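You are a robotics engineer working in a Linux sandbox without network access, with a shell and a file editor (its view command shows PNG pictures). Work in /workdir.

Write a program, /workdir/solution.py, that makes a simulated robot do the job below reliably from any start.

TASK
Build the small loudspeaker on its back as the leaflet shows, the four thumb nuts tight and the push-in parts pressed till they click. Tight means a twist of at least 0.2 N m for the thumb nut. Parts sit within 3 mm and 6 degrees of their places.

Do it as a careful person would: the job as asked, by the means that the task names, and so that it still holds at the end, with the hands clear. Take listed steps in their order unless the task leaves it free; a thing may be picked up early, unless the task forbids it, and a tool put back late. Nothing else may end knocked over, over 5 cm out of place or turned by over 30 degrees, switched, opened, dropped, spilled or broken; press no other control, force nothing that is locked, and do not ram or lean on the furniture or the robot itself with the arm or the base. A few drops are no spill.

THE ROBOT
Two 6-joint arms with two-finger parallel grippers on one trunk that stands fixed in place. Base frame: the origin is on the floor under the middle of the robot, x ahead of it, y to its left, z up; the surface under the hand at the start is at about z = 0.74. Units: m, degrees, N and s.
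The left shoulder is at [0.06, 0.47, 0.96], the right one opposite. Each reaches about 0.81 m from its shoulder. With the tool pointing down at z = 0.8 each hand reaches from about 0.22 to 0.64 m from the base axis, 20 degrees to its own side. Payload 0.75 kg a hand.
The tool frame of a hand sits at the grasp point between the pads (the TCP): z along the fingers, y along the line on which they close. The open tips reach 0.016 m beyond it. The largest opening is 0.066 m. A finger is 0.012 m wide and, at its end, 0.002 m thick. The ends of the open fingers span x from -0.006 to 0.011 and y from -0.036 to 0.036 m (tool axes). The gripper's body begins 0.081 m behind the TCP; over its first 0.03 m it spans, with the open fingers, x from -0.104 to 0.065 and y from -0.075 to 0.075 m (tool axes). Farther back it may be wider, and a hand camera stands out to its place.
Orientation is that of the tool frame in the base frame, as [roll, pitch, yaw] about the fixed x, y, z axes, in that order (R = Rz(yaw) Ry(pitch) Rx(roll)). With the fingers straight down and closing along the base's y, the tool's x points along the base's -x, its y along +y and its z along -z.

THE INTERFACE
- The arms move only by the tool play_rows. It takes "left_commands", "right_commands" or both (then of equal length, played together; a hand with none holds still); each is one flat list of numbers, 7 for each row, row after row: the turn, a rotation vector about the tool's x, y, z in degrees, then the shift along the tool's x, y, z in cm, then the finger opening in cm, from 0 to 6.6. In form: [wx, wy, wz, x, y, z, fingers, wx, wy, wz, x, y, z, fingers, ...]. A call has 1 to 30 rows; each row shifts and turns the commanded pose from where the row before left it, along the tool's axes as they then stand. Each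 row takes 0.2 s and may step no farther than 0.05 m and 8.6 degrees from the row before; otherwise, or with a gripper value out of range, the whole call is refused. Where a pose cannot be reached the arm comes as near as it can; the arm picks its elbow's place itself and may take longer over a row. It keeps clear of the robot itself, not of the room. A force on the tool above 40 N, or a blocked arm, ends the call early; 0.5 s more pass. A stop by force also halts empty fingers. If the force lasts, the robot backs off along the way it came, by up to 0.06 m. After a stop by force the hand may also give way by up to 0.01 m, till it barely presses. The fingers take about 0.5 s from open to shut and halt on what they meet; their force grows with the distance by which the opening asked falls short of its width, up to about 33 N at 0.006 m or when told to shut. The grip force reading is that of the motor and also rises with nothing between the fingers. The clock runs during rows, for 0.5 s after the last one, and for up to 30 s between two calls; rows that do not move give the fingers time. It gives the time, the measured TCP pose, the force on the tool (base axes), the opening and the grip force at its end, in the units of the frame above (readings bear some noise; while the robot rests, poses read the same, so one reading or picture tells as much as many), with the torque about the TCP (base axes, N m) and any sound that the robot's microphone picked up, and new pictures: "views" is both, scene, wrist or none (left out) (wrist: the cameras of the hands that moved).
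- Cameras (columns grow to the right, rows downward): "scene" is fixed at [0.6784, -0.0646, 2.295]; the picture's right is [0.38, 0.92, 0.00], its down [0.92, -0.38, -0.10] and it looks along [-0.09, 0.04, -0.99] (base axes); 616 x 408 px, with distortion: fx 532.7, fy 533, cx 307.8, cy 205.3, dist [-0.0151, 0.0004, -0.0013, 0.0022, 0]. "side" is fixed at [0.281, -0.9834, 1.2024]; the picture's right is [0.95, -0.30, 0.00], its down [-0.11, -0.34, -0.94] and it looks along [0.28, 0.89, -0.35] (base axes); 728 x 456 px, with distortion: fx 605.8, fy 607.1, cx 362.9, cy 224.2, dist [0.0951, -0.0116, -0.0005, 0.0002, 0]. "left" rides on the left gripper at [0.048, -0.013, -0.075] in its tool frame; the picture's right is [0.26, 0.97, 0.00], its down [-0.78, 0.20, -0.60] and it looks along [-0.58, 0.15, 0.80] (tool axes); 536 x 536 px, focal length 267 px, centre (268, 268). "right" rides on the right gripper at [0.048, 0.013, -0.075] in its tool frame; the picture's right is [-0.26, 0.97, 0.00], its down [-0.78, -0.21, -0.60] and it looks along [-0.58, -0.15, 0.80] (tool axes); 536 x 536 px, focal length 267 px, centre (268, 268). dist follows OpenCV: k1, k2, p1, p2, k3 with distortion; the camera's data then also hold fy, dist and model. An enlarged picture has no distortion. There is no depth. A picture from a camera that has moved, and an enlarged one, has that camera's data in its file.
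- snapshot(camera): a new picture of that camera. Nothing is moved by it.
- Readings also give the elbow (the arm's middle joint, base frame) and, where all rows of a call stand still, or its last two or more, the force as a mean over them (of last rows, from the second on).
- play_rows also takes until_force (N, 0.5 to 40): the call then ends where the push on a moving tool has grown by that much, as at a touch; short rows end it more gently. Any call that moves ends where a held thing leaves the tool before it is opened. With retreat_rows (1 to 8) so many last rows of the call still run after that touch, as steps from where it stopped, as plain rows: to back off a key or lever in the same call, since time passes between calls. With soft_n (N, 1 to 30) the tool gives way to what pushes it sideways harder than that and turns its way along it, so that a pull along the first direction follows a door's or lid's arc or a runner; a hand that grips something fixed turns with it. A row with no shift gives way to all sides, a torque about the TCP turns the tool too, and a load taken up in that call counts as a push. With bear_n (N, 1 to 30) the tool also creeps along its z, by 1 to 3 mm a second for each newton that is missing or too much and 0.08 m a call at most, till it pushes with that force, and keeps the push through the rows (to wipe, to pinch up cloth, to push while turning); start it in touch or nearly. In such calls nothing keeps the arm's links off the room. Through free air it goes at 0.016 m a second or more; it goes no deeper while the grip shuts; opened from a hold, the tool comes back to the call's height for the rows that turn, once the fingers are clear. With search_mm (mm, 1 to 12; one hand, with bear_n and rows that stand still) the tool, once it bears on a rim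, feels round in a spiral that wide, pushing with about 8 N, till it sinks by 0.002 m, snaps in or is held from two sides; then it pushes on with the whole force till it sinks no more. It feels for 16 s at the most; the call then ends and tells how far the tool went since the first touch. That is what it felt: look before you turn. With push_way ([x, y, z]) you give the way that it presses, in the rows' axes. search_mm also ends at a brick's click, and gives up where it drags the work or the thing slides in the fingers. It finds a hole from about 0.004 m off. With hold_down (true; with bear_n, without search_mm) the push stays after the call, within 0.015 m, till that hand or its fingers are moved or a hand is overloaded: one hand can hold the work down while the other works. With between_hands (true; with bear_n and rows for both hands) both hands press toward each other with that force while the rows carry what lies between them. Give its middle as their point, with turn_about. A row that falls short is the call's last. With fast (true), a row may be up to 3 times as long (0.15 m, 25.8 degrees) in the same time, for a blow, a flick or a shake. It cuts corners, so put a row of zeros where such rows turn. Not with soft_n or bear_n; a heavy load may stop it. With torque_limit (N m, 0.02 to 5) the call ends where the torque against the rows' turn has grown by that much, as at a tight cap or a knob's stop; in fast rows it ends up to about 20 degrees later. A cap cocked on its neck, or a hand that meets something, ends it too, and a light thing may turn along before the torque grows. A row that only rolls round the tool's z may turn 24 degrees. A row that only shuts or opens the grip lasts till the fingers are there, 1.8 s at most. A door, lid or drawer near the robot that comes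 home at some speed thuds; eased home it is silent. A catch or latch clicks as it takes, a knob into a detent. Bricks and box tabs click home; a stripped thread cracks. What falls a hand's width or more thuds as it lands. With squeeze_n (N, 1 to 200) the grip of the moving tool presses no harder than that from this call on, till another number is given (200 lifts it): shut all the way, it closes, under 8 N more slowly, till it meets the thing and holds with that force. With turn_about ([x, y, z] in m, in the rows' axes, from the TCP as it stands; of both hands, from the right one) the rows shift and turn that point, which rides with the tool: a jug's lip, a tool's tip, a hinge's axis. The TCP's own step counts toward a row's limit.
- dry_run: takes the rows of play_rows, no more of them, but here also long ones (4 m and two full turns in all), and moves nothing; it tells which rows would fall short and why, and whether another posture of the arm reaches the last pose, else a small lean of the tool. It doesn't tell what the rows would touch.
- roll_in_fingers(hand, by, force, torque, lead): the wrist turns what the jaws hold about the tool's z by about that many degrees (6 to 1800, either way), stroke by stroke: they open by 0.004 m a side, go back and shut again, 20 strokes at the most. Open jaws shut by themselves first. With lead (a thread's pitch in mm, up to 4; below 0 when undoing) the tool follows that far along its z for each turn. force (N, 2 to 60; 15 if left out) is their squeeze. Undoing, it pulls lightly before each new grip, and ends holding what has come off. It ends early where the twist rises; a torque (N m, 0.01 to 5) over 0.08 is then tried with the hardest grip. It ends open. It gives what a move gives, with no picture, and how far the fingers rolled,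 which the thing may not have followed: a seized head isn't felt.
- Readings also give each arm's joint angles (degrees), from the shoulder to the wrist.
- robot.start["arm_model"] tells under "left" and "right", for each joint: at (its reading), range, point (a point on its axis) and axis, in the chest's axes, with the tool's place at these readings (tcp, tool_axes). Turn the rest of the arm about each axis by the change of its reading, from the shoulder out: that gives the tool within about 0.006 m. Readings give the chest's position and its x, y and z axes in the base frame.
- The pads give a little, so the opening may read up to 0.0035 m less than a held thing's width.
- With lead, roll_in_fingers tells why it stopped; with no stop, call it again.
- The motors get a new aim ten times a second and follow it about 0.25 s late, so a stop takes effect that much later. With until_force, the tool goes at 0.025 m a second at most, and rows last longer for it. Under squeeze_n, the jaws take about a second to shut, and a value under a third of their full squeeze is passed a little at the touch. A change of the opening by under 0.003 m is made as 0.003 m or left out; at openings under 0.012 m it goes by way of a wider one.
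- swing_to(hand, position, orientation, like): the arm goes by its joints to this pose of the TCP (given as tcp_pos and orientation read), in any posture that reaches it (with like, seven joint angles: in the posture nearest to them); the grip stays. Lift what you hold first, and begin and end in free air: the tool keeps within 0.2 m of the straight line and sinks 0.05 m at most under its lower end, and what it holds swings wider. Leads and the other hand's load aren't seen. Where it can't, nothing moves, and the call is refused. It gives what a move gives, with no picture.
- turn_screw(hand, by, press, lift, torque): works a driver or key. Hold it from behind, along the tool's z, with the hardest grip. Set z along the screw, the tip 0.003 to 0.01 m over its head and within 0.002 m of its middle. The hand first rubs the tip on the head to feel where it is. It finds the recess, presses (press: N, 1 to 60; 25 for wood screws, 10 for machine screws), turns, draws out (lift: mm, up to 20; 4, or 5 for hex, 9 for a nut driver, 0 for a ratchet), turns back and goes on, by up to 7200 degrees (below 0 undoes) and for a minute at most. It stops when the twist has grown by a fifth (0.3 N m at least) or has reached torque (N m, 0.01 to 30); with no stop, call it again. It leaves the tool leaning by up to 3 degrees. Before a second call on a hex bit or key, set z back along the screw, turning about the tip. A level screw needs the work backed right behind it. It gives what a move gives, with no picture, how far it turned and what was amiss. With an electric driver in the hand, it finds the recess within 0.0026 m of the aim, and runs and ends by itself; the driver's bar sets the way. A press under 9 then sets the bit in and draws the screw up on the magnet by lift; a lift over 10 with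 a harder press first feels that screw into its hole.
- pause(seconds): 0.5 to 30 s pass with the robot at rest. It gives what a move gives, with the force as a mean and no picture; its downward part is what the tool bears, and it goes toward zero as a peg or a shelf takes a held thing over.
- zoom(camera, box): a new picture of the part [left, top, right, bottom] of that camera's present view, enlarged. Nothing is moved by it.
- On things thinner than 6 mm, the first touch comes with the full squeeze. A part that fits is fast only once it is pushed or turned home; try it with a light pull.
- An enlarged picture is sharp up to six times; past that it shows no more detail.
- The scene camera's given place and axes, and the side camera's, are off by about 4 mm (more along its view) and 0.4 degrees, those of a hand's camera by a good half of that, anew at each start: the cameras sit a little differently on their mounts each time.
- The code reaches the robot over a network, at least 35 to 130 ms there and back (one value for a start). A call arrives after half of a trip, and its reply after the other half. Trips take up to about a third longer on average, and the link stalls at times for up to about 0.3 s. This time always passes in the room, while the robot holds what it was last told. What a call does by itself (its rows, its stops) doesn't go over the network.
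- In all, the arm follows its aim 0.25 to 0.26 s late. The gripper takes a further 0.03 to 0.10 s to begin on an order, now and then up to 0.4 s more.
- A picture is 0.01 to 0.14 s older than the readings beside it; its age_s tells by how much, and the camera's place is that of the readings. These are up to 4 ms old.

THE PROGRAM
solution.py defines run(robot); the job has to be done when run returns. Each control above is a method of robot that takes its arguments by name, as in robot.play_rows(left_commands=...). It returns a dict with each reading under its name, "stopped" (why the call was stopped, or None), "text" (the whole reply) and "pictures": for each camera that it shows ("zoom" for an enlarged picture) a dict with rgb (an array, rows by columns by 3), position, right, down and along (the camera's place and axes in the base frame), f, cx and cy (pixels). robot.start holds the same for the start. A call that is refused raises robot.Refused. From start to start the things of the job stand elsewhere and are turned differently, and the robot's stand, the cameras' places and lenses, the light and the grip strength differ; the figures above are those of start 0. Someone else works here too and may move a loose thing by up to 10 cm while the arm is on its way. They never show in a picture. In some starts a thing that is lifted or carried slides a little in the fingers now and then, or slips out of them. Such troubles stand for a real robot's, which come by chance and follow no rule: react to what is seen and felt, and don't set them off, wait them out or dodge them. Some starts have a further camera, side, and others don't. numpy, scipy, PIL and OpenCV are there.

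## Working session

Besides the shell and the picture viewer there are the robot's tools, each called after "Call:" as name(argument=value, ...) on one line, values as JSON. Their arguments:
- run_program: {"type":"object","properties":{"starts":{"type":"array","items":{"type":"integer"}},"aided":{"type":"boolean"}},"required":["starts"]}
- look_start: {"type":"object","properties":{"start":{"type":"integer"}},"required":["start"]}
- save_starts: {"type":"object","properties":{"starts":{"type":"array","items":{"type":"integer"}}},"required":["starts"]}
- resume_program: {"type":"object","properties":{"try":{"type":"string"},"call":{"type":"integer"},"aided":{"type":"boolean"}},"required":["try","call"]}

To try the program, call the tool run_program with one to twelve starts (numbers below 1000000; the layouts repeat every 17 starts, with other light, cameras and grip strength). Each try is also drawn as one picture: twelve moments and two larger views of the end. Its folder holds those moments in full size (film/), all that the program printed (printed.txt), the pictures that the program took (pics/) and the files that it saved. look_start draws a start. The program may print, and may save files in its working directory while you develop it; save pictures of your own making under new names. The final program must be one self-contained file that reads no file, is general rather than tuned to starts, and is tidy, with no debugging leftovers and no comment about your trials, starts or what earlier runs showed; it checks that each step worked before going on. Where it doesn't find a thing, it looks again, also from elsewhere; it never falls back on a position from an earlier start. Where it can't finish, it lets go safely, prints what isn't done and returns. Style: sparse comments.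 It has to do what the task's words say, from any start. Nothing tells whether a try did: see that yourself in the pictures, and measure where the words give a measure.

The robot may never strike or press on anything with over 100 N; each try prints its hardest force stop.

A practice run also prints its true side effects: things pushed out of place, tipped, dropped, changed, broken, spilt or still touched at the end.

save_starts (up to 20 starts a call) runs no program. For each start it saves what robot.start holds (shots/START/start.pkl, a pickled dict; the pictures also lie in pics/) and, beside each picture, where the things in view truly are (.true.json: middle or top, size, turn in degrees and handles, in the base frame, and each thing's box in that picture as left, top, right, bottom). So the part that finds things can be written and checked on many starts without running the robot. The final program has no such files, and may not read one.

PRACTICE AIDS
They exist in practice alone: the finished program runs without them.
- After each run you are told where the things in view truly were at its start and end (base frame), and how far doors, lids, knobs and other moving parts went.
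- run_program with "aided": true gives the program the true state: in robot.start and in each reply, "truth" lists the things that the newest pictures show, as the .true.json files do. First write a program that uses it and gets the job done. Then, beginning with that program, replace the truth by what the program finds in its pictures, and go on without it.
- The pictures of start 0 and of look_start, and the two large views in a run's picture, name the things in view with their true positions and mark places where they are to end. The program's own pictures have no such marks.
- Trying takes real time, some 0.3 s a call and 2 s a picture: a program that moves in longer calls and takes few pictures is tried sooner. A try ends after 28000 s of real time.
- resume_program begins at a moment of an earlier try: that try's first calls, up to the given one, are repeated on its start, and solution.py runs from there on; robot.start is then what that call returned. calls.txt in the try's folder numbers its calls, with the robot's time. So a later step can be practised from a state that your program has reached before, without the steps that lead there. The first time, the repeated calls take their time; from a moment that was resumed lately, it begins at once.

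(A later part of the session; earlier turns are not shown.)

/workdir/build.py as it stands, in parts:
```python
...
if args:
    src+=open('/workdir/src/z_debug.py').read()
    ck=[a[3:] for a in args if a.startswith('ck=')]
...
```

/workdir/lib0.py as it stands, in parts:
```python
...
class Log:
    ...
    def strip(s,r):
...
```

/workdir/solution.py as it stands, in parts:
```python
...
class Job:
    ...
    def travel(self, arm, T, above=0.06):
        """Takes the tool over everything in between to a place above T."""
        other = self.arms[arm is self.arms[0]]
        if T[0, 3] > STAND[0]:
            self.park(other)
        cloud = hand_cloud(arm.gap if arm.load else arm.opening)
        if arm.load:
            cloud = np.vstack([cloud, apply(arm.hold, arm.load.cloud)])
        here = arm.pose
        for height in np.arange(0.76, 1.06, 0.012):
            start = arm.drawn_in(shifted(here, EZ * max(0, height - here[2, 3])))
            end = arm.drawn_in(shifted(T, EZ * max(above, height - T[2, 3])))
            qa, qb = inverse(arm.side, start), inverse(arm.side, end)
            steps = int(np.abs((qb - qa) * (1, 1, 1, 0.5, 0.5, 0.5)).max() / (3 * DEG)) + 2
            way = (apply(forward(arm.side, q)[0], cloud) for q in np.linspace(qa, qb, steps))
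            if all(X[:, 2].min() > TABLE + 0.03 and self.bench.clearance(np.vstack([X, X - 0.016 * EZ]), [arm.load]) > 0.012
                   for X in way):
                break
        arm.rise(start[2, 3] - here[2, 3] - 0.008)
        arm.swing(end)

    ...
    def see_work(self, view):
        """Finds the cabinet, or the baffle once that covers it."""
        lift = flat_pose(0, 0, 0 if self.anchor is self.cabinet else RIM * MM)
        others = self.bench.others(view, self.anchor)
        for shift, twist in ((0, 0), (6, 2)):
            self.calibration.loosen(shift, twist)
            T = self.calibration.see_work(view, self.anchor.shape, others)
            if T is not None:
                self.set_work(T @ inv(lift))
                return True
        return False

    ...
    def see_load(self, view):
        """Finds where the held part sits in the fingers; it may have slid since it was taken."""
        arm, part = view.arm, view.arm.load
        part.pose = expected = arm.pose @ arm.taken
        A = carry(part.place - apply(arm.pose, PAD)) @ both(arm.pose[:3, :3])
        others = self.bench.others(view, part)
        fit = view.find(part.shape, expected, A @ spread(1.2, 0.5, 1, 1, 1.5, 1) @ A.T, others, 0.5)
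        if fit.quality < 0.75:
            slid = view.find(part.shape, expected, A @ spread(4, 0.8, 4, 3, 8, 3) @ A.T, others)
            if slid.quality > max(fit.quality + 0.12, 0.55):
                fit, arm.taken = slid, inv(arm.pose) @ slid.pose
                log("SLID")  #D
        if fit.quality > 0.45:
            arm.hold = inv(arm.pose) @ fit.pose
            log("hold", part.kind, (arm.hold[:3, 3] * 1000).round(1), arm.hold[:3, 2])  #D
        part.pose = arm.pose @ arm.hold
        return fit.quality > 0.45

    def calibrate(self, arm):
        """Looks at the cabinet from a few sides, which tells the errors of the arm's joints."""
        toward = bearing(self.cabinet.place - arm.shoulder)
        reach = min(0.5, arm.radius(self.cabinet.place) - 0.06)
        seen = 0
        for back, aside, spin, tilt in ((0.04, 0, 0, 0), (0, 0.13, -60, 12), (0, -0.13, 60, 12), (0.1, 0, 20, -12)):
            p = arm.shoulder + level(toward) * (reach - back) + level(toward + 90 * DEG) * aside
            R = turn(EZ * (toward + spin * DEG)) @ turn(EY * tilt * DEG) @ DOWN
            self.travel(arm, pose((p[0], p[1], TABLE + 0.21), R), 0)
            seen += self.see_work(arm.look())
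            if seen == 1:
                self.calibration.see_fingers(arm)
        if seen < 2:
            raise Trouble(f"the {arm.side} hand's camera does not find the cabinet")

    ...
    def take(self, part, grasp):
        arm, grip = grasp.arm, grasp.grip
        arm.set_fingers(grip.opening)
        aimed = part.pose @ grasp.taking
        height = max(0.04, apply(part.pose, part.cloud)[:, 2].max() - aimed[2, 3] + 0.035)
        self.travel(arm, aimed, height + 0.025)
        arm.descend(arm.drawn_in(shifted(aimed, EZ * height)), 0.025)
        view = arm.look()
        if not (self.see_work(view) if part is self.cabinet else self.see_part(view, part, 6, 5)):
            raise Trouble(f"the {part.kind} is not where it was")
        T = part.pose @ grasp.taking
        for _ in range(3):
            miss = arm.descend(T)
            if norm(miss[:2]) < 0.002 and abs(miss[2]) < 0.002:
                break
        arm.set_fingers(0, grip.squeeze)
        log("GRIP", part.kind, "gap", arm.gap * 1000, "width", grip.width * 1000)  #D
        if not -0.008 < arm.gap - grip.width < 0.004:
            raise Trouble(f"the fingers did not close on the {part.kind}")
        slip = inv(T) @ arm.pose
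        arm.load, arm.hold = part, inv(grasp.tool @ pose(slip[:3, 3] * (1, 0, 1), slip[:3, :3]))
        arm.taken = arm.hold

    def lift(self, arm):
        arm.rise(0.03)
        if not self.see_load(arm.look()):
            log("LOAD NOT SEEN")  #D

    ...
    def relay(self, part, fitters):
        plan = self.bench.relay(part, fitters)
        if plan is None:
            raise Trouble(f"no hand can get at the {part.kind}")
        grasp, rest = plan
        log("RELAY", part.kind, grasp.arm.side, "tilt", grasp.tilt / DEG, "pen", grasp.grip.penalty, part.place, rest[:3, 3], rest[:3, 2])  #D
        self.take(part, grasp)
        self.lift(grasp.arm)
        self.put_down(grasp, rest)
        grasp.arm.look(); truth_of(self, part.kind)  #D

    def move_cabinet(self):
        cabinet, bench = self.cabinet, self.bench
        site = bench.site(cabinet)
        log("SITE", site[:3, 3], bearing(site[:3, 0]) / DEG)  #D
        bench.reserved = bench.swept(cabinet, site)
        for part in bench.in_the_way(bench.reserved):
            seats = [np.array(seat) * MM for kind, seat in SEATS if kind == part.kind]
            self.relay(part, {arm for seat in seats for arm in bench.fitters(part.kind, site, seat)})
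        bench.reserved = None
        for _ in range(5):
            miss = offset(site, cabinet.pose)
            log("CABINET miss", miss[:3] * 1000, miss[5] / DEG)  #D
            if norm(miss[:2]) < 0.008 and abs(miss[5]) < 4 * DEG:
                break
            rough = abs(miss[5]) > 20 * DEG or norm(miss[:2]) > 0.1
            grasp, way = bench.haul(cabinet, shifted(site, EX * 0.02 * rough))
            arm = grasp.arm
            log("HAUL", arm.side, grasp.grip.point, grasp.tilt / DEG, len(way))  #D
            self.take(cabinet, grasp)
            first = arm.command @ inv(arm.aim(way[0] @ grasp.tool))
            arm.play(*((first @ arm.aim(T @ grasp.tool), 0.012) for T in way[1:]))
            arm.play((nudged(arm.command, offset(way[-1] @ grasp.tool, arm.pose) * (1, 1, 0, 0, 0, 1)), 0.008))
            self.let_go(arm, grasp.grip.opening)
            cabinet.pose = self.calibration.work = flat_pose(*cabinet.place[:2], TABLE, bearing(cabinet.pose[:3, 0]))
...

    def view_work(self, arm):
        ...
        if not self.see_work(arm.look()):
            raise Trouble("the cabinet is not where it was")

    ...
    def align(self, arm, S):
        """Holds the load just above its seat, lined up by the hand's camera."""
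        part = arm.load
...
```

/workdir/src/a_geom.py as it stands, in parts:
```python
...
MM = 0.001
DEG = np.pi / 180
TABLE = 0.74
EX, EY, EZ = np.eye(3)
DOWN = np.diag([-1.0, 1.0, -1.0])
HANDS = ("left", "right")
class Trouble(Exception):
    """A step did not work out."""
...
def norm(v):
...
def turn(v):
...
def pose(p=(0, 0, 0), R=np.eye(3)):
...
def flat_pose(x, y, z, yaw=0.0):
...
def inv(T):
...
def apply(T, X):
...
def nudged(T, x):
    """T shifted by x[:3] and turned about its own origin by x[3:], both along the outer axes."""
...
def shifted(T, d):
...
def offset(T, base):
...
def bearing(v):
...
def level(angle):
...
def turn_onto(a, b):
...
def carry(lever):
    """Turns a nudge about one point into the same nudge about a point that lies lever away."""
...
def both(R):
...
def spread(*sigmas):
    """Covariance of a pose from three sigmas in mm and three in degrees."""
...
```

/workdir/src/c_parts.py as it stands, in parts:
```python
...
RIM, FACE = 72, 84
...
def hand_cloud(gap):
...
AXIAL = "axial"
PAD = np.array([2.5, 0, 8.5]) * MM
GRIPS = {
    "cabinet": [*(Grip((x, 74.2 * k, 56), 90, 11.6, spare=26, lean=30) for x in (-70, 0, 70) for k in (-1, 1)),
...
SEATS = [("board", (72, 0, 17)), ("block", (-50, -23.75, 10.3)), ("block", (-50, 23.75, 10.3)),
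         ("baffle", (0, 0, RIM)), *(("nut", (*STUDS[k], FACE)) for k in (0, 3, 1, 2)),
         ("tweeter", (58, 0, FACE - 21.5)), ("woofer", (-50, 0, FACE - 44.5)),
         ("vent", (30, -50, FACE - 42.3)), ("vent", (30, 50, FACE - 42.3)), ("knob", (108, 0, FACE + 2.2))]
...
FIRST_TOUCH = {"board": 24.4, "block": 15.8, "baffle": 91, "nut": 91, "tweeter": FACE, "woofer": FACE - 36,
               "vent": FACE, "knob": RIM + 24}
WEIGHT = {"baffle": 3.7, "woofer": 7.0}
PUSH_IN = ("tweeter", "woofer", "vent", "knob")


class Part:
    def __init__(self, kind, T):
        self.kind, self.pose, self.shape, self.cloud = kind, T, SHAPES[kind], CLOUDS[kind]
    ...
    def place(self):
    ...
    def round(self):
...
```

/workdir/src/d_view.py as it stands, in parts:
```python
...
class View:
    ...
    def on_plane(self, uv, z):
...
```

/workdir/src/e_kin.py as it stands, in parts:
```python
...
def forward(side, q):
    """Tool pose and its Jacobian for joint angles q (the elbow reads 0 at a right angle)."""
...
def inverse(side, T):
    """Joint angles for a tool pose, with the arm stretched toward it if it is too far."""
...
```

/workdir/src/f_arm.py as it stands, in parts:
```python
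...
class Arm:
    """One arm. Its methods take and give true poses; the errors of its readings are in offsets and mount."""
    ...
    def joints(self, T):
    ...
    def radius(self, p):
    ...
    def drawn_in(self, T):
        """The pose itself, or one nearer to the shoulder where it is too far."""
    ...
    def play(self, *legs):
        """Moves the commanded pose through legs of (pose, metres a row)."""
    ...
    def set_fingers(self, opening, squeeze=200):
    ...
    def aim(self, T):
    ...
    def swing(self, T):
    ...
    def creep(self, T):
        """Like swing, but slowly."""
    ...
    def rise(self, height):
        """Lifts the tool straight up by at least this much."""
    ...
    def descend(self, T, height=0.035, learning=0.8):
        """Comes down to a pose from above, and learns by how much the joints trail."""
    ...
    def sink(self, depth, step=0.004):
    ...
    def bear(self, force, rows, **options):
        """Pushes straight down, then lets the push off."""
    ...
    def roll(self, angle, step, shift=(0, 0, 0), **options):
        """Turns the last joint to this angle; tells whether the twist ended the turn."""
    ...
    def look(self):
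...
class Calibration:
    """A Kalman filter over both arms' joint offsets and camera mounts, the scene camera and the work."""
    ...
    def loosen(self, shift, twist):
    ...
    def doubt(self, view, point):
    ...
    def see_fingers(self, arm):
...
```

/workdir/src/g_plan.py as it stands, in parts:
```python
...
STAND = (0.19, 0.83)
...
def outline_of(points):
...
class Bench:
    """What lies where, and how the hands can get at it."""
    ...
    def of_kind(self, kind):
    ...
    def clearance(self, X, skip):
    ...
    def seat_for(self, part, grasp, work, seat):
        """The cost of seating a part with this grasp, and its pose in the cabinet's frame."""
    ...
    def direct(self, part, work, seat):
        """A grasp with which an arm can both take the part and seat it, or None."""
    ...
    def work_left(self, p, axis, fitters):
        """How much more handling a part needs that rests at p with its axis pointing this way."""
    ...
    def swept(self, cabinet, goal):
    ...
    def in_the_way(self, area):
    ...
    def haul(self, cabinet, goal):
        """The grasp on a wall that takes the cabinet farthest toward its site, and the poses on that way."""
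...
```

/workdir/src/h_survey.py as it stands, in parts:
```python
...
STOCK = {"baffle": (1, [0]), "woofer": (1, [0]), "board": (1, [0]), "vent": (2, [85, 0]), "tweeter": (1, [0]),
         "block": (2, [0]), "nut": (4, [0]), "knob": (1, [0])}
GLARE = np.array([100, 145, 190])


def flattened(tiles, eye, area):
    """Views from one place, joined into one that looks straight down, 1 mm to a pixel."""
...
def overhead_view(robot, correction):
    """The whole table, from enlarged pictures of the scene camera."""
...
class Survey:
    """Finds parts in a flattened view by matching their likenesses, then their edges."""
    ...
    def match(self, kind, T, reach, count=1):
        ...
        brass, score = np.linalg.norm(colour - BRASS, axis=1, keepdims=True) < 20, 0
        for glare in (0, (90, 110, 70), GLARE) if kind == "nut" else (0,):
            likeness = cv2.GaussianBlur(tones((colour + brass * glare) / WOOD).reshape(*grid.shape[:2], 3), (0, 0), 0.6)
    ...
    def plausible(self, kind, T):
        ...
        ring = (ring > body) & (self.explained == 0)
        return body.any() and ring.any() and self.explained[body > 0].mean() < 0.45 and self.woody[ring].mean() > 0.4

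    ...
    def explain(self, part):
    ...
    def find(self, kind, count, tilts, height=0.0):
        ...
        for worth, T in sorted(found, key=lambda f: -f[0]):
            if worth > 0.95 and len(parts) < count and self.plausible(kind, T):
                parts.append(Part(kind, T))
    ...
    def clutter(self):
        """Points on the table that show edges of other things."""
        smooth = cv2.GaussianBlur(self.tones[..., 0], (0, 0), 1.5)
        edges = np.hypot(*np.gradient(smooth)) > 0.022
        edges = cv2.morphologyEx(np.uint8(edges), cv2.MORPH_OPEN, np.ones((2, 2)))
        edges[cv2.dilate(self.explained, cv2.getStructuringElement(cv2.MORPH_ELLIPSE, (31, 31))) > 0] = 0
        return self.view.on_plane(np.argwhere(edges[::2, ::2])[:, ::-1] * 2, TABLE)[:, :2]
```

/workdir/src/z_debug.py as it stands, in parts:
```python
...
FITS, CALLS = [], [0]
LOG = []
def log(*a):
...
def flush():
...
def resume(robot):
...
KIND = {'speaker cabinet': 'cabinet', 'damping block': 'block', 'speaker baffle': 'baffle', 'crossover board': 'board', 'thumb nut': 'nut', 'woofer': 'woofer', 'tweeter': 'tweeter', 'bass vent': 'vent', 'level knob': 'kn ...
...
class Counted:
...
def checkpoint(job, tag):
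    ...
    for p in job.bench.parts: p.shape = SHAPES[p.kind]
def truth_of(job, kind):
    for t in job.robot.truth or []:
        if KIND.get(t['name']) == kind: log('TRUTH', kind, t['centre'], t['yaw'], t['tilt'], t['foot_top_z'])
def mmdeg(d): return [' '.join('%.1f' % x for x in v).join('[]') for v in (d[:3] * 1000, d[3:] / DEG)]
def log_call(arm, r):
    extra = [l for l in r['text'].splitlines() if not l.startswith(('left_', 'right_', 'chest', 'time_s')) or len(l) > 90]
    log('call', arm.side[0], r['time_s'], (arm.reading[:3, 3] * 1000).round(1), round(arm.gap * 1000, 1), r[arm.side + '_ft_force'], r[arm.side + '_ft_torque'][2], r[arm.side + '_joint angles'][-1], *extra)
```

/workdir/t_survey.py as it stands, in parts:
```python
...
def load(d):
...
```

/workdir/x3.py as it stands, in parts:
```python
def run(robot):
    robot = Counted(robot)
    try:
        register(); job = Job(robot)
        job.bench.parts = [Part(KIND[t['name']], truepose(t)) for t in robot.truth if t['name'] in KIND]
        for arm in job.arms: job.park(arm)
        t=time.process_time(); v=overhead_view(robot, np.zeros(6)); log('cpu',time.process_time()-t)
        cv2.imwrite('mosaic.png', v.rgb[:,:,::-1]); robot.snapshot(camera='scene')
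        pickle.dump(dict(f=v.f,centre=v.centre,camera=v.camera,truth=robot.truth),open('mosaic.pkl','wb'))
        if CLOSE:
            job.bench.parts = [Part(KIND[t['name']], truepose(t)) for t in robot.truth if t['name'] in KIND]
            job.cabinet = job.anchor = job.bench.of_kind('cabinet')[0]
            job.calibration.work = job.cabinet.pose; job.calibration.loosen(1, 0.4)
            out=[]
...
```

View /tmp/m.png

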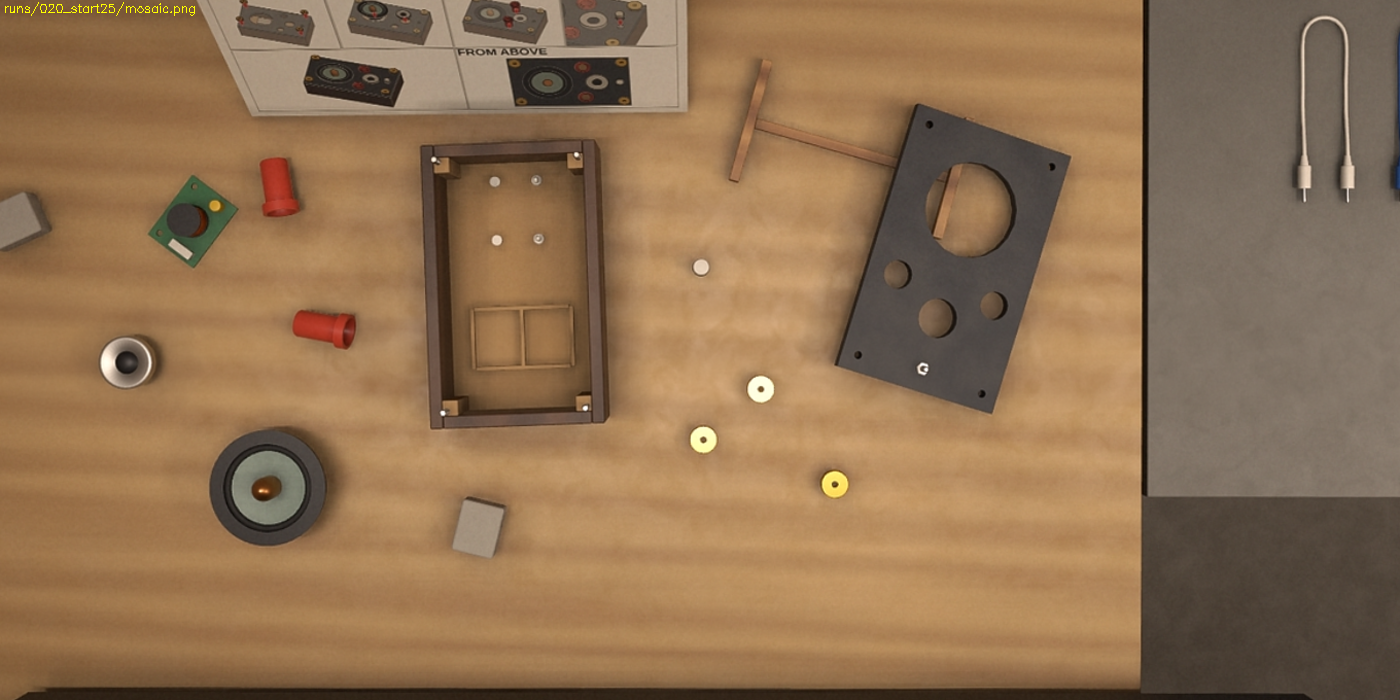

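```bash
cd /workdir && python3 - <<'EOF'
s=open('src/h_survey.py').read()
s=s.replace('''GLARE = np.array([100, 145, 190])
''','''LEAST_WORTH = {"block": 1.12, "vent": 1.1, "nut": 0.85}
GLARES = (0, (90, 110, 70), (100, 145, 190))
''')
s=s.replace('for glare in (0, (90, 110, 70), GLARE) if kind == "nut" else (0,):','for glare in GLARES if kind == "nut" else (0,):')
s=s.replace('if worth > 0.95 and','if worth > LEAST_WORTH.get(kind, 1.0) and')
s=s.replace('self.woody[ring].mean() > 0.4','self.woody[ring].mean() > 0.45')
s=s.replace('''        edges = np.hypot(*np.gradient(smooth)) > 0.022
        edges = cv2.morphologyEx(np.uint8(edges), cv2.MORPH_OPEN, np.ones((2, 2)))
        edges[cv2.dilate(self.explained, cv2.getStructuringElement(cv2.MORPH_ELLIPSE, (31, 31))) > 0] = 0
        return self.view.on_plane(np.argwhere(edges[::2, ::2])[:, ::-1] * 2, TABLE)[:, :2]
''','''        known = cv2.dilate(self.explained, cv2.getStructuringElement(cv2.MORPH_ELLIPSE, (41, 41)))
        _, labels, stats, _ = cv2.connectedComponentsWithStats(np.uint8((np.hypot(*np.gradient(smooth)) > 0.025) > known))
        edges = (labels > 0) & (stats[labels, cv2.CC_STAT_AREA] > 120)
        return self.view.on_plane(np.argwhere(edges[::2, ::2])[:, ::-1] * 2, TABLE)[:, :2]
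''')
open('src/h_survey.py','w').write(s)
EOF
cat > src/j_job.py <<'EOF'


# ---------------------------------------------------------------- the job

class Job:
    def __init__(self, robot):
        self.robot = robot
        self.arms = [Arm(robot, side) for side in HANDS]
        self.bench, self.calibration = Bench(self.arms), Calibration(self.arms)
        self.cabinet = self.anchor = None
        self.done = 0

    # ------------------------------------------------------------ moving about

    def park(self, arm):
        if not arm.parked:
            inward = -np.sign(arm.shoulder[1])
            T = pose(arm.shoulder + (0, 0.29 * inward, 0.03), turn(EZ * inward * 90 * DEG) @ DOWN)
            self.travel(arm, T, 0)
            arm.parked = True

    def travel(self, arm, T, above=0.06):
        """Takes the tool over everything in between to a place above T."""
        if T[0, 3] > STAND[0]:
            self.park(self.arms[arm is self.arms[0]])
        cloud = hand_cloud(arm.gap if arm.load else arm.opening)
        if arm.load:
            cloud = np.vstack([cloud, apply(arm.hold, arm.load.cloud)])
        here = arm.pose
        for height in np.arange(0.76, 1.06, 0.012):
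            start = arm.drawn_in(shifted(here, EZ * max(0, height - here[2, 3])))
            end = arm.drawn_in(shifted(T, EZ * max(above, height - T[2, 3])))
            qa, qb = inverse(arm.side, start), inverse(arm.side, end)
            steps = int(np.abs((qb - qa) * (1, 1, 1, 0.5, 0.5, 0.5)).max() / (3 * DEG)) + 2
            way = (apply(forward(arm.side, q)[0], cloud) for q in np.linspace(qa, qb, steps))
            if all(X[:, 2].min() > TABLE + 0.03 and self.bench.clearance(np.vstack([X, X - 0.016 * EZ]), [arm.load]) > 0.012
                   for X in way):
                break
        arm.rise(start[2, 3] - here[2, 3] - 0.008)
        try:
            arm.swing(end)
        except Stopped:
            arm.creep(shifted(end, EZ * 0.01))

    # ------------------------------------------------------------ looking

    def survey(self, kinds=STOCK):
        """Finds the cabinet and the loose parts from overhead."""
        for arm in self.arms:
            self.park(arm)
        view, bench = overhead_view(self.robot, self.calibration.scene), self.bench
        cv2.imwrite(f"survey_{CALLS[0]}.png", np.uint8(view.rgb[:, :, ::-1]))  #D
        survey = Survey(view)
        if self.cabinet is None or not self.see_work(view):
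            covered = self.anchor is not self.cabinet
            found = survey.find("baffle" if covered else "cabinet", 1, [0], RIM * MM * covered)
            if not found:
                raise Trouble("the cabinet is not to be seen")
            if self.cabinet is None:
                self.cabinet = self.anchor = found[0]
            self.calibration.work = flat_pose(*found[0].place[:2], TABLE + RIM * MM * covered, bearing(found[0].pose[:3, 0]))
            self.calibration.loosen(20, 3)
            self.see_work(view)
        bench.parts = [self.cabinet] + [part for part in bench.parts if part.seat is not None]
        survey.explain(self.cabinet)
        for kind in kinds:
            count, tilts = STOCK[kind]
            count -= len(bench.of_kind(kind))
            bench.parts += survey.find(kind, count, tilts, 0.005 * (kind == "baffle")) if count else []
        bench.clutter = survey.clutter()
        bench.unseen = next((outline_of(apply(p.pose, p.cloud)) for p in bench.loose("baffle")), None)

    def search(self, kind):
        """Looks for a missing part from overhead, then with the hands' cameras."""
        self.survey()
        for arm, angle, reach in itertools.product(self.arms, (60, 25, -10), (0.3, 0.48)):
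            if self.bench.loose(kind):
                return
            toward = -np.sign(arm.shoulder[1]) * angle * DEG
            p = arm.shoulder + level(toward) * reach
            self.travel(arm, pose((p[0], p[1], TABLE + 0.25), turn(EZ * toward) @ turn(EY * 10 * DEG) @ DOWN), 0)
            view = arm.look()
            eye = view.camera[:3, 3]
            survey = Survey(flattened([view], eye, eye[:2] + [[-0.22], [0.22]]))
            for part in self.bench.parts:
                survey.explain(part)
            self.bench.parts += survey.find(kind, 1, STOCK[kind][1])
        if not self.bench.loose(kind):
            raise Trouble(f"no loose {kind} is to be seen")

    def see_work(self, view):
        """Finds the cabinet, or the baffle once that covers it."""
        lift = flat_pose(0, 0, 0 if self.anchor is self.cabinet else RIM * MM)
        others, cov = self.bench.others(view, self.anchor), self.calibration.cov.copy()
        for shift, twist in ((0, 0), (6, 2)):
            self.calibration.loosen(shift, twist)
            T = self.calibration.see_work(view, self.anchor.shape, others)
            if T is not None:
                self.set_work(T @ inv(lift))
                return True
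        self.calibration.cov = cov
        return False

    def set_work(self, T):
        self.cabinet.pose = T
        for part in self.bench.parts:
            if part.seat is not None:
                part.pose = T @ part.seat

    def see_part(self, view, part, shift, twist):
        loose = spread(shift, shift, 6, 5, 5, twist) if part.kind == "baffle" else spread(shift, shift, 0.7, 0.5, 0.5, twist)
        cov = loose + self.calibration.doubt(view, part.place) + spread(1, 1, 1, 0.3, 0.3, 0)
        fit = view.find(part.shape, part.pose, cov, self.bench.others(view, part))
        if fit.quality > 0.5:
            part.pose = fit.pose
        return fit.quality > 0.5

    def see_load(self, view):
        """Finds where the held part sits in the fingers; it may have slid since it was taken."""
        arm, part = view.arm, view.arm.load
        part.pose = expected = arm.pose @ arm.taken
        A = carry(part.place - apply(arm.pose, PAD)) @ both(arm.pose[:3, :3])
        others = self.bench.others(view, part)
        fit = view.find(part.shape, expected, A @ spread(1.2, 0.5, 1, 1, 1.5, 1) @ A.T, others, 0.5)
        if fit.quality < 0.75:
            slid = view.find(part.shape, expected, A @ spread(4, 0.8, 4, 3, 8, 3) @ A.T, others)
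            if slid.quality > max(fit.quality + 0.12, 0.55):
                fit, arm.taken = slid, inv(arm.pose) @ slid.pose
                log("SLID")  #D
        if fit.quality > 0.45:
            arm.hold = inv(arm.pose) @ fit.pose
            log("hold", part.kind, (arm.hold[:3, 3] * 1000).round(1), arm.hold[:3, 2])  #D
        part.pose = arm.pose @ arm.hold
        return fit.quality > 0.45

    def calibrate(self, arm):
        """Looks at the cabinet from a few sides, which tells the errors of the arm's joints."""
        toward = bearing(self.cabinet.place - arm.shoulder)
        reach = min(0.5, arm.radius(self.cabinet.place) - 0.06)
        seen = 0
        for back, aside, spin, tilt in ((0.04, 0, 0, 0), (0, 0.13, -60, 12), (0, -0.13, 60, 12), (0.1, 0, 20, -12)):
            p = arm.shoulder + level(toward) * (reach - back) + level(toward + 90 * DEG) * aside
            R = turn(EZ * (toward + spin * DEG)) @ turn(EY * tilt * DEG) @ DOWN
            self.travel(arm, pose((p[0], p[1], TABLE + 0.21), R), 0)
            seen += self.see_work(arm.look())
            if seen == 1:
                self.calibration.see_fingers(arm)
        if seen < 2:
            raise Trouble(f"the {arm.side} hand's camera does not find the cabinet")

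    def view_work(self, arm):
        toward = bearing(self.cabinet.place - arm.shoulder)
        p = self.cabinet.place - level(toward) * 0.05 + EZ * 0.21
        self.travel(arm, pose(p, turn(EZ * toward) @ DOWN), 0)
        view = arm.look()
        if not self.see_work(view):
            raise Trouble("the cabinet is not where it was")
        return view

    # ------------------------------------------------------------ handling

    def take(self, part, grasp):
        arm, grip = grasp.arm, grasp.grip
        arm.set_fingers(grip.opening)
        aimed = part.pose @ grasp.taking
        height = max(0.04, apply(part.pose, part.cloud)[:, 2].max() - aimed[2, 3] + 0.035)
        self.travel(arm, aimed, height + 0.025)
        arm.descend(arm.drawn_in(shifted(aimed, EZ * height)), 0.025)
        view = arm.look()
        if not (self.see_work(view) if part is self.cabinet else self.see_part(view, part, 6, 5)):
            raise Trouble(f"the {part.kind} is not where it was")
        T = part.pose @ grasp.taking
        for _ in range(3):
            miss = arm.descend(T)
            if norm(miss[:2]) < (0.0012 if part.kind == "nut" else 0.002) and abs(miss[2]) < 0.002:
                break
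        arm.set_fingers(0, grip.squeeze)
        log("GRIP", part.kind, "gap", arm.gap * 1000, "width", grip.width * 1000)  #D
        if not -0.008 < arm.gap - grip.width < 0.004:
            raise Trouble(f"the fingers did not close on the {part.kind}")
        slip = inv(T) @ arm.pose
        arm.hold = arm.taken = inv(grasp.tool @ pose(slip[:3, 3] * (1, 0, 1), slip[:3, :3]))
        arm.load, arm.grasp, arm.origin = part, grasp, part.pose

    def lift(self, arm):
        arm.rise(0.03)
        if not self.see_load(arm.look()):
            log("LOAD NOT SEEN")  #D

    def let_go(self, arm):
        part, arm.load = arm.load, None
        part.pose = arm.pose @ arm.hold
        arm.set_fingers(arm.grasp.grip.opening)
        arm.rise(max(0.02, apply(part.pose, part.cloud)[:, 2].max() - arm.pose[2, 3] + 0.025))

    def put_down(self, arm, rest):
        part = arm.load
        self.travel(arm, rest @ inv(arm.hold))
        self.see_load(arm.look())
        T = rest @ inv(arm.hold)
        arm.descend(shifted(T, EZ * 0.012))
        arm.sink(0.015 + max(0, arm.pose[2, 3] - T[2, 3] - 0.012) + 0.002 * arm.weight)
        self.let_go(arm)
        part.pose = pose((*part.place[:2], rest[2, 3]), rest[:3, :3])

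    def relay(self, part, fitters):
        plan = self.bench.relay(part, fitters)
        if plan is None:
            raise Trouble(f"no hand can get at the {part.kind}")
        grasp, rest = plan
        log("RELAY", part.kind, grasp.arm.side, "tilt", grasp.tilt / DEG, "pen", grasp.grip.penalty, part.place, rest[:3, 3], rest[:3, 2])  #D
        self.take(part, grasp)
        self.lift(grasp.arm)
        self.put_down(grasp.arm, rest)

    def clear_hands(self):
        """Sets back whatever a hand still holds, and lifts the hands."""
        for arm in self.arms:
            if arm.load is self.cabinet and arm.load:
                self.let_go(arm)
            elif arm.load:
                arm.rise(0.03)
                self.put_down(arm, arm.origin)
            elif not arm.parked:
                arm.set_fingers(max(arm.opening, min(arm.gap + 0.012, 0.066)))
                arm.rise(0.03)

    def move_cabinet(self):
        cabinet, bench = self.cabinet, self.bench
        site = bench.site(cabinet)
        log("SITE", site[:3, 3], bearing(site[:3, 0]) / DEG)  #D
        bench.reserved = bench.swept(cabinet, site)
        for part in bench.in_the_way(bench.reserved):
            seats = [np.array(seat) * MM for kind, seat in SEATS if kind == part.kind]
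            self.relay(part, {arm for seat in seats for arm in bench.fitters(part.kind, site, seat)})
        bench.reserved = None
        for _ in range(5):
            miss = offset(site, cabinet.pose)
            log("CABINET miss", miss[:3] * 1000, miss[5] / DEG)  #D
            if norm(miss[:2]) < 0.008 and abs(miss[5]) < 4 * DEG:
                return
            rough = abs(miss[5]) > 20 * DEG or norm(miss[:2]) > 0.1
            plan = bench.haul(cabinet, shifted(site, EX * 0.02 * rough))
            if plan is None:
                break
            grasp, way = plan
            arm = grasp.arm
            log("HAUL", arm.side, grasp.grip.point, grasp.tilt / DEG, len(way))  #D
            self.take(cabinet, grasp)
            first = arm.command @ inv(arm.aim(way[0] @ grasp.tool))
            arm.play(*((first @ arm.aim(T @ grasp.tool), 0.012) for T in way[1:]))
            arm.play((nudged(arm.command, offset(way[-1] @ grasp.tool, arm.pose) * (1, 1, 0, 0, 0, 1)), 0.008))
            self.let_go(arm)
            cabinet.pose = self.calibration.work = flat_pose(*cabinet.place[:2], TABLE, bearing(cabinet.pose[:3, 0]))
            self.calibration.loosen(12, 6)
            self.view_work(arm)
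            truth_of(self, "cabinet")  #D
        raise Trouble("the cabinet could not be drawn within reach")

    # ------------------------------------------------------------ fitting

    def align(self, arm, S):
        """Holds the load just above its seat, lined up by the hand's camera."""
        part = arm.load
        hover = shifted(S, EZ * ((FIRST_TOUCH[part.kind] + (6 if arm.weight else 4)) * MM - S[2, 3]))
        self.travel(arm, self.cabinet.pose @ hover @ inv(arm.hold))
        seen = False
        for k in range(7):
            view = arm.look()
            self.see_load(view)
            seen |= self.see_work(view)
            miss = offset(arm.pose @ arm.hold, self.cabinet.pose @ hover)
            log("ALIGN", part.kind, k, *mmdeg(miss))  #D
            truth_of(self, part.kind, part.place)  #D
            if not seen and part.kind != "baffle":
                raise Trouble("the cabinet is not where it was")
            if k and norm(miss[:2]) < (0.0005 + 0.0001 * k) and abs(miss[2]) < 0.003:
                break
            arm.descend(self.cabinet.pose @ hover @ inv(arm.hold), learning=1 / (1 + 0.5 * k))

    def height_of_load(self, arm, S):
        return (inv(self.cabinet.pose @ S) @ arm.pose @ arm.hold)[2, 3]

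    def insert(self, arm, S):
        """Lowers the load into its seat, and feels for the way in if it lands on a rim."""
        kind = arm.load.kind
        rim = FIRST_TOUCH[kind] * MM - S[2, 3]
        for _ in range(3):
            self.align(arm, S)
            arm.sink(self.height_of_load(arm, S) - max(rim - 0.011, -0.004) + 0.001 * arm.weight, 0.003)
            log("ENTERED", kind, self.height_of_load(arm, S) * 1000, "rim", rim * 1000)  #D
            if self.height_of_load(arm, S) > rim - 0.003:
                arm.bear(8, 2, search_mm=3)
                log("SEARCHED", kind, self.height_of_load(arm, S) * 1000)  #D
            if self.height_of_load(arm, S) < rim - 0.003:
                height = self.height_of_load(arm, S)
                if height > 0.003:
                    arm.sink(height + 0.002)
                log("SUNK", kind, self.height_of_load(arm, S) * 1000)  #D
                return
            arm.rise(0.015)
        raise Trouble(f"the {kind} does not go into its place")

    def lay_in(self, arm, S):
        self.insert(arm, S)
        if self.height_of_load(arm, S) > 0.002 or arm.load.kind == "board":
            arm.bear(4 if arm.load.kind == "block" else 9, 8)
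            log("BORE", self.height_of_load(arm, S) * 1000)  #D
        if self.height_of_load(arm, S) > 0.005:
            raise Trouble(f"the {arm.load.kind} does not go down into its place")
        self.let_go(arm)

    def push_in(self, arm, S):
        part, clicks = arm.load, arm.clicks
        self.insert(arm, S)
        for force in (12, 26):
            if arm.clicks == clicks:
                arm.bear(force, 12)
                log("PRESSED", force, self.height_of_load(arm, S) * 1000)  #D
        self.let_go(arm)
        truth_of(self, part.kind, part.place) if arm.look() else 0  #D
        if arm.clicks == clicks:
            self.press_on_top(arm, part, S)
        if arm.clicks == clicks:
            log("NO CLICK")  #D

    def press_on_top(self, arm, part, S):
        top, opening = np.array(PRESS[part.kind]) * MM
        arm.set_fingers(opening)
        R = turn_onto(arm.pose[:3, 2], -EZ) @ arm.pose[:3, :3]
        arm.descend(pose(apply(self.cabinet.pose @ S, EZ * (top + 0.007)) - R @ TIP, R), 0.02)
        arm.bear(30, 16)
        log("TOP PRESSED", (inv(self.cabinet.pose @ S) @ arm.pose)[2, 3] * 1000 - top * 1000 - 15.2)  #D
        arm.rise(0.03)

    def screw_on(self, arm, S):
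        """Sets a nut on its stud, runs it down in strokes of the wrist and tightens it."""
        nut = arm.load
        self.align(arm, S)
        arm.sink(self.height_of_load(arm, S) - 0.003, 0.003)
        upright = pose(apply(self.cabinet.pose @ S, EZ * 0.0205), turn_onto(arm.pose[:3, 2], -EZ) @ arm.pose[:3, :3])
        target = forward(arm.side, arm.joints(upright))[0][:3, 3]
        # A turning wrist frees the other joints from their friction, and the arm then sags.
        shift = target + EZ * 0.011 + level(bearing(target - arm.shoulder)) * 0.0025 - arm.command[:3, 3]
        arm.roll(-STROKE, 22.5, shift)
        arm.roll(STROKE, 22.5, squeeze_n=15, torque_limit=0.2)
        view = arm.look()
        self.see_load(view)
        self.see_work(view)
        miss = offset(nut.pose, self.cabinet.pose @ S)
        log("NUT ON", *mmdeg(miss))  #D
        truth_of(self, "nut", nut.place)  #D
        if norm(miss[:2]) > 0.0025:
            raise Trouble("the nut is not on its stud")
        arm.load, tight = None, False
        for _ in range(14):
            arm.opening = 0.034
            arm.roll(-STROKE, 22.5)
            error = target - arm.reading[:3, 3]
            log("err", error * 1000)  #D
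            arm.opening = 0
            if arm.roll(STROKE, 22.5, error * (0.5, 0.5, 0.5 if error[2] > 0 else 0.15), squeeze_n=15, torque_limit=0.2):
                tight = self.tighten(arm, target)
            if tight or arm.gap < 0.02:
                break
        arm.set_fingers(0.04)
        arm.rise(0.035)
        nut.pose = self.cabinet.pose @ S
        if not tight:
            raise Trouble("the nut did not come tight")

    def tighten(self, arm, target):
        lift = target + EZ * 0.011 + level(bearing(target - arm.shoulder)) * 0.0025 - arm.command[:3, 3]
        arm.opening = 0.034
        arm.roll(min(inverse(arm.side, arm.command)[5] / DEG - 5, 40), 22.5, lift)
        arm.set_fingers(0)
        stopped = arm.roll(STROKE, 4, torque_limit=0.3)
        log("TIGHTEN", stopped, arm.twist)  #D
        return stopped and abs(arm.twist) > 0.26

    def check_seated(self, arm, part, S):
        view = arm.look()
        part.pose = self.cabinet.pose @ S
        if part.kind == "baffle":
            self.anchor, self.calibration.work = part, self.calibration.work @ S
            self.calibration.loosen(1, 0.4)
        self.see_work(view)
        fit = view.find(part.shape, self.cabinet.pose @ S, spread(1, 1, 2, 2, 2, 2), self.bench.others(view, part))
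        log("SEATED", part.kind, fit.quality, *mmdeg(offset(fit.pose, self.cabinet.pose @ S)))  #D
        truth_of(self, part.kind, part.place); truth_of(self, "cabinet")  #D
        part.seat = S
        self.set_work(self.cabinet.pose)

    def install(self, kind, seat):
        bench = self.bench
        if not bench.loose(kind):
            self.search(kind)
        fitters = bench.fitters(kind, self.cabinet.pose, seat)
        for _ in range(5):
            part = min(bench.loose(kind), key=lambda p: bench.work_left(p.place, p.pose[:3, 2], fitters))
            grasp = bench.direct(part, self.cabinet.pose, seat)
            if grasp is None:
                self.relay(part, fitters)
                continue
            log("INSTALL", kind, grasp.arm.side, part.place)  #D
            arm, S = grasp.arm, bench.seat_for(part, grasp, self.cabinet.pose, seat)[1]
            self.take(part, grasp)
            self.lift(arm)
            (self.screw_on if kind == "nut" else self.push_in if kind in PUSH_IN else self.lay_in)(arm, S)
            self.check_seated(arm, part, S)
            return
        raise Trouble(f"the {kind} could not be brought within reach")

    # ------------------------------------------------------------ the whole

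    def persist(self, step, *args, tries=4):
        """Does a step; after a mishap it frees the hands, looks afresh and does it again."""
        for attempt in range(tries):
            try:
                if attempt:
                    self.clear_hands()
                    self.survey()
                return step(*args)
            except (Trouble, self.robot.Refused) as trouble:
                log("TROUBLE", trouble, traceback.format_exc().splitlines()[-9:-2])  #D
                self.bench.reserved, reason = None, trouble
        raise Trouble(reason)

    def build(self):
        if self.cabinet is None:  #D
            self.persist(self.survey, ())
            for arm in self.arms:
                self.persist(self.calibrate, arm)
            self.persist(self.survey)
            checkpoint(self, "surveyed")  #D
        if self.done == 0:  #D
            self.persist(self.move_cabinet)
        for kind, seat in SEATS[self.done:]:
            checkpoint(self, kind)  #D
            self.persist(self.install, kind, np.array(seat) * MM)
            self.done += 1

    def leave(self):
        self.clear_hands()
        for arm in self.arms:
            self.park(arm)


def run(robot):
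    job = Job(robot)
    try:
        job.build()
    except Trouble as trouble:
        print(f"Not done ({trouble}): " + ", ".join(kind for kind, _ in SEATS[job.done:]))
    job.leave()
EOF
python3 - <<'EOF'
s=open('/workdir/src/c_parts.py').read()
s=s.replace('''PUSH_IN = ("tweeter", "woofer", "vent", "knob")
''','''PUSH_IN = ("tweeter", "woofer", "vent", "knob")
# Height of the face that the fingertips may press on, and their opening for it (mm).
PRESS = {"tweeter": (31.5, 42), "woofer": (70, 0), "vent": (51.4, 28.5), "knob": (19, 0)}
STROKE = 157
''')
s=s.replace('''PAD = np.array([2.5, 0, 8.5]) * MM
''','''PAD, TIP = np.array([2.5, 0, 8.5]) * MM, np.array([3, 0, 15.2]) * MM
''')
open('/workdir/src/c_parts.py','w').write(s)
s=open('/workdir/src/z_debug.py').read()
a=s.index('def truth_of'); b=s.index('def mmdeg')
s=s[:a]+'''def truth_of(job, kind, near=None):
    L = [t for t in job.robot.truth or [] if KIND.get(t['name']) == kind]
    if near is not None: L = sorted(L, key=lambda t: norm(t['centre'] - near))[:1]
    for t in L: log('TRUTH', kind, t['centre'], t['yaw'], t['tilt'], t['foot_top_z'])
'''+s[b:]
s=s.replace("and not l","and not l").replace("or len(l) > 90]","or len(l) > 90]\n    extra = [l for l in extra if 'joints allow' not in l and l.strip()]")
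s+='''
def run(robot):
    robot = Counted(robot); t0 = time.process_time()
    job = resume(robot) or Job(robot)
    try:
        try: job.build()
        except Trouble as trouble: print(f"Not done ({trouble}): " + ", ".join(kind for kind, _ in SEATS[job.done:]))
        checkpoint(job, 'end')
        job.leave()
    except Exception: log(traceback.format_exc()); print(traceback.format_exc()[-300:])
    print('troubles', sum('TROUBLE' in l for l in LOG), 'cpu', round(time.process_time() - t0))
    flush()
'''
open('/workdir/src/z_debug.py','w').write(s)
EOF
echo > x0.py; python3 build.py x0.py && python3 sim_plan.py
```

```text
1717 lines
0 [0.3  0.05] -90 turn 95 nut>r0 nut>r0 tweeter>l0 haul:r11 board>l35(0.7) BOl BLl block>l20(0.1) BLl baffle>r20(1) BAr nut>r41 NUl NUr nut>r35 NUl NUr TWl WOl vent>l35 VEl vent>l28 vent>l35 VEl KNr 11 s
1 [ 0.32 -0.04] 100 turn -86 woofer>r35 knob>l0 haul:r11 board>l35 BOl block>r41 BLr block>r41 BLr baffle>r28(2.2) baffle>r0(1) baffle>r0(1) baffle>r0(1) baffle>r0(1) baffle:LOOP NUr NUr NUr nut>r10 nut>l28 NUl TWl WOr vent>l35 VEl vent>l35 VEl KNl 12 s
2 [0.3  0.06] -90 turn -1 nut>l0 nut>r10 haul:l11 board>l41 BOl BLl BLl baffle>r28 BAr NUl NUr nut>r41 NUl NUr TWl WOl vent>l35 VEl vent>l0 vent>l35 VEl knob>l35 KNl 9 s
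3 [0.3  0.05] -90 turn 87 nut>r0 nut>r0 haul:l11 BOl BLl BLl BAr nut>r35 NUl NUr nut>l41 NUl NUr TWl WOl vent>l20(2) vent>l47 VEl vent>l47(1.5) vent>l35 VEl KNr 9 s
4 [0.3  0.06] -90 turn -3 board>l0 vent>l0 vent>l35 knob>r10 haul:r11 BOl BLl BLl BAr nut>r41 NUl NUr nut>r41 NUl NUr tweeter>l41 TWl WOl VEl vent>l35 VEl KNr 10 s
5 [0.32 0.03] -80 turn -77 nut>l0 nut>r0 vent>r35 haul:l11 BOl BLl BLl baffle>r20 BAr NUl NUr nut>r0 nut>r20 nut>r20 nut>r20 nut>r20 nut:LOOP NUr TWl WOl VEr vent>l35(1.5) VEl KNr 13 s
6 [0.3  0.04] -90 turn -88 board>l0 haul:l11 BOl BLl BLl baffle>r35 BAr nut>r41 NUl NUr nut>r41 NUl NUr TWl WOl vent>l35 VEl vent>l35 VEl KNr 7 s
7 [0.3  0.03] -90 turn 101 nut>r0 vent>l0 haul:r11 board>l35 BOl BLl BLl BAr nut>r41 NUl NUr nut>r35 NUl NUr TWl WOl vent>l35 VEl vent>l20 vent>l35 VEl knob>r28 KNr 10 s
8 [0.3  0.05] -90 turn -92 block>l0 nut>r0 haul:l11 BOl BLl BLl BAr nut>r35 NUl NUr nut>r41 NUl nut missing TWl WOl vent>l35 VEl vent>l35 VEl knob>r28 KNr 8 s
9 [0.3  0.03] 90 turn 5 block>l10(0.1) haul:r11 BOl BLl BLl baffle>r28 BAr NUr nut>r41 NUl NUr nut>r35 NUl TWl woofer>l41 WOl vent>l0(2) vent>l0 vent>l0 vent>l0 vent>l0 vent:LOOP vent>l0 vent>l0 vent>l0 vent>l0 vent>l0 vent:LOOP knob>r41 KNl 15 s
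10 [0.3  0.03] 90 turn -5 nut>l0 knob>l0 haul:l11 BOl BLl block>l28 BLl BAr NUr NUl NUr nut missing tweeter>l41 TWl WOl vent>l0 vent>l35 VEl vent>l35 VEl KNl 7 s
11 [0.3  0.05] -90 turn -39 haul:l11 board>l41 BOl BLl block>l28 BLl baffle>r35 BAr nut>r41 NUl NUr nut>r41 NUl nut>r35 NUr tweeter>l20 TWl WOl vent>l35 VEl vent>l0 vent>l35 VEl KNr 10 s
12 [0.3  0.05] -90 turn 42 haul:r11 BOl BLl BLl BAr nut>r41 NUl NUr nut>r41 NUl nut>r28 NUr TWl woofer>l20 WOl vent>l35 VEl vent>l41 VEl knob>r41 KNr 8 s
13 [0.3  0.06] -90 turn 4 haul:l11 board>r41(0.7) BOr BLl BLl baffle>r20 BAr nut>l35 NUl NUr nut>r35 NUl NUr tweeter>l10 TWl woofer>l20 WOl vent>l35 VEl vent>l35 VEl KNl 8 s
14 [0.3  0.05] -90 turn -2 nut>r0 knob>r10 haul:r11 BOl BLl BLl BAr nut>r41 NUl NUr nut>r35 NUl NUr tweeter>l20 TWl WOl vent>l35 VEl vent>l28(2) vent>l35 VEl KNr 8 s
15 [0.3  0.05] -90 turn -79 woofer>l0 tweeter>l20 haul:l11 BOl BLl block>l20 BLl baffle>r28(2) baffle>r10(1) BAr nut>r41 NUl NUr nut>r41 NUl NUr TWl WOl vent>l0 vent>l35 VEl vent>l28(2) vent>l35 VEl KNr 9 s
16 [0.3  0.05] -90 turn -89 nut>r0 nut>l0 woofer>l0 tweeter>l0 haul:l11 board>l28 BOl block>l10 BLl block>l28(0.1) BLl BAr NUl NUr nut>r35 NUl NUr TWl WOl vent>l0 vent>l35 VEl vent>l0 vent>l35 VEl KNr 10 s
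```

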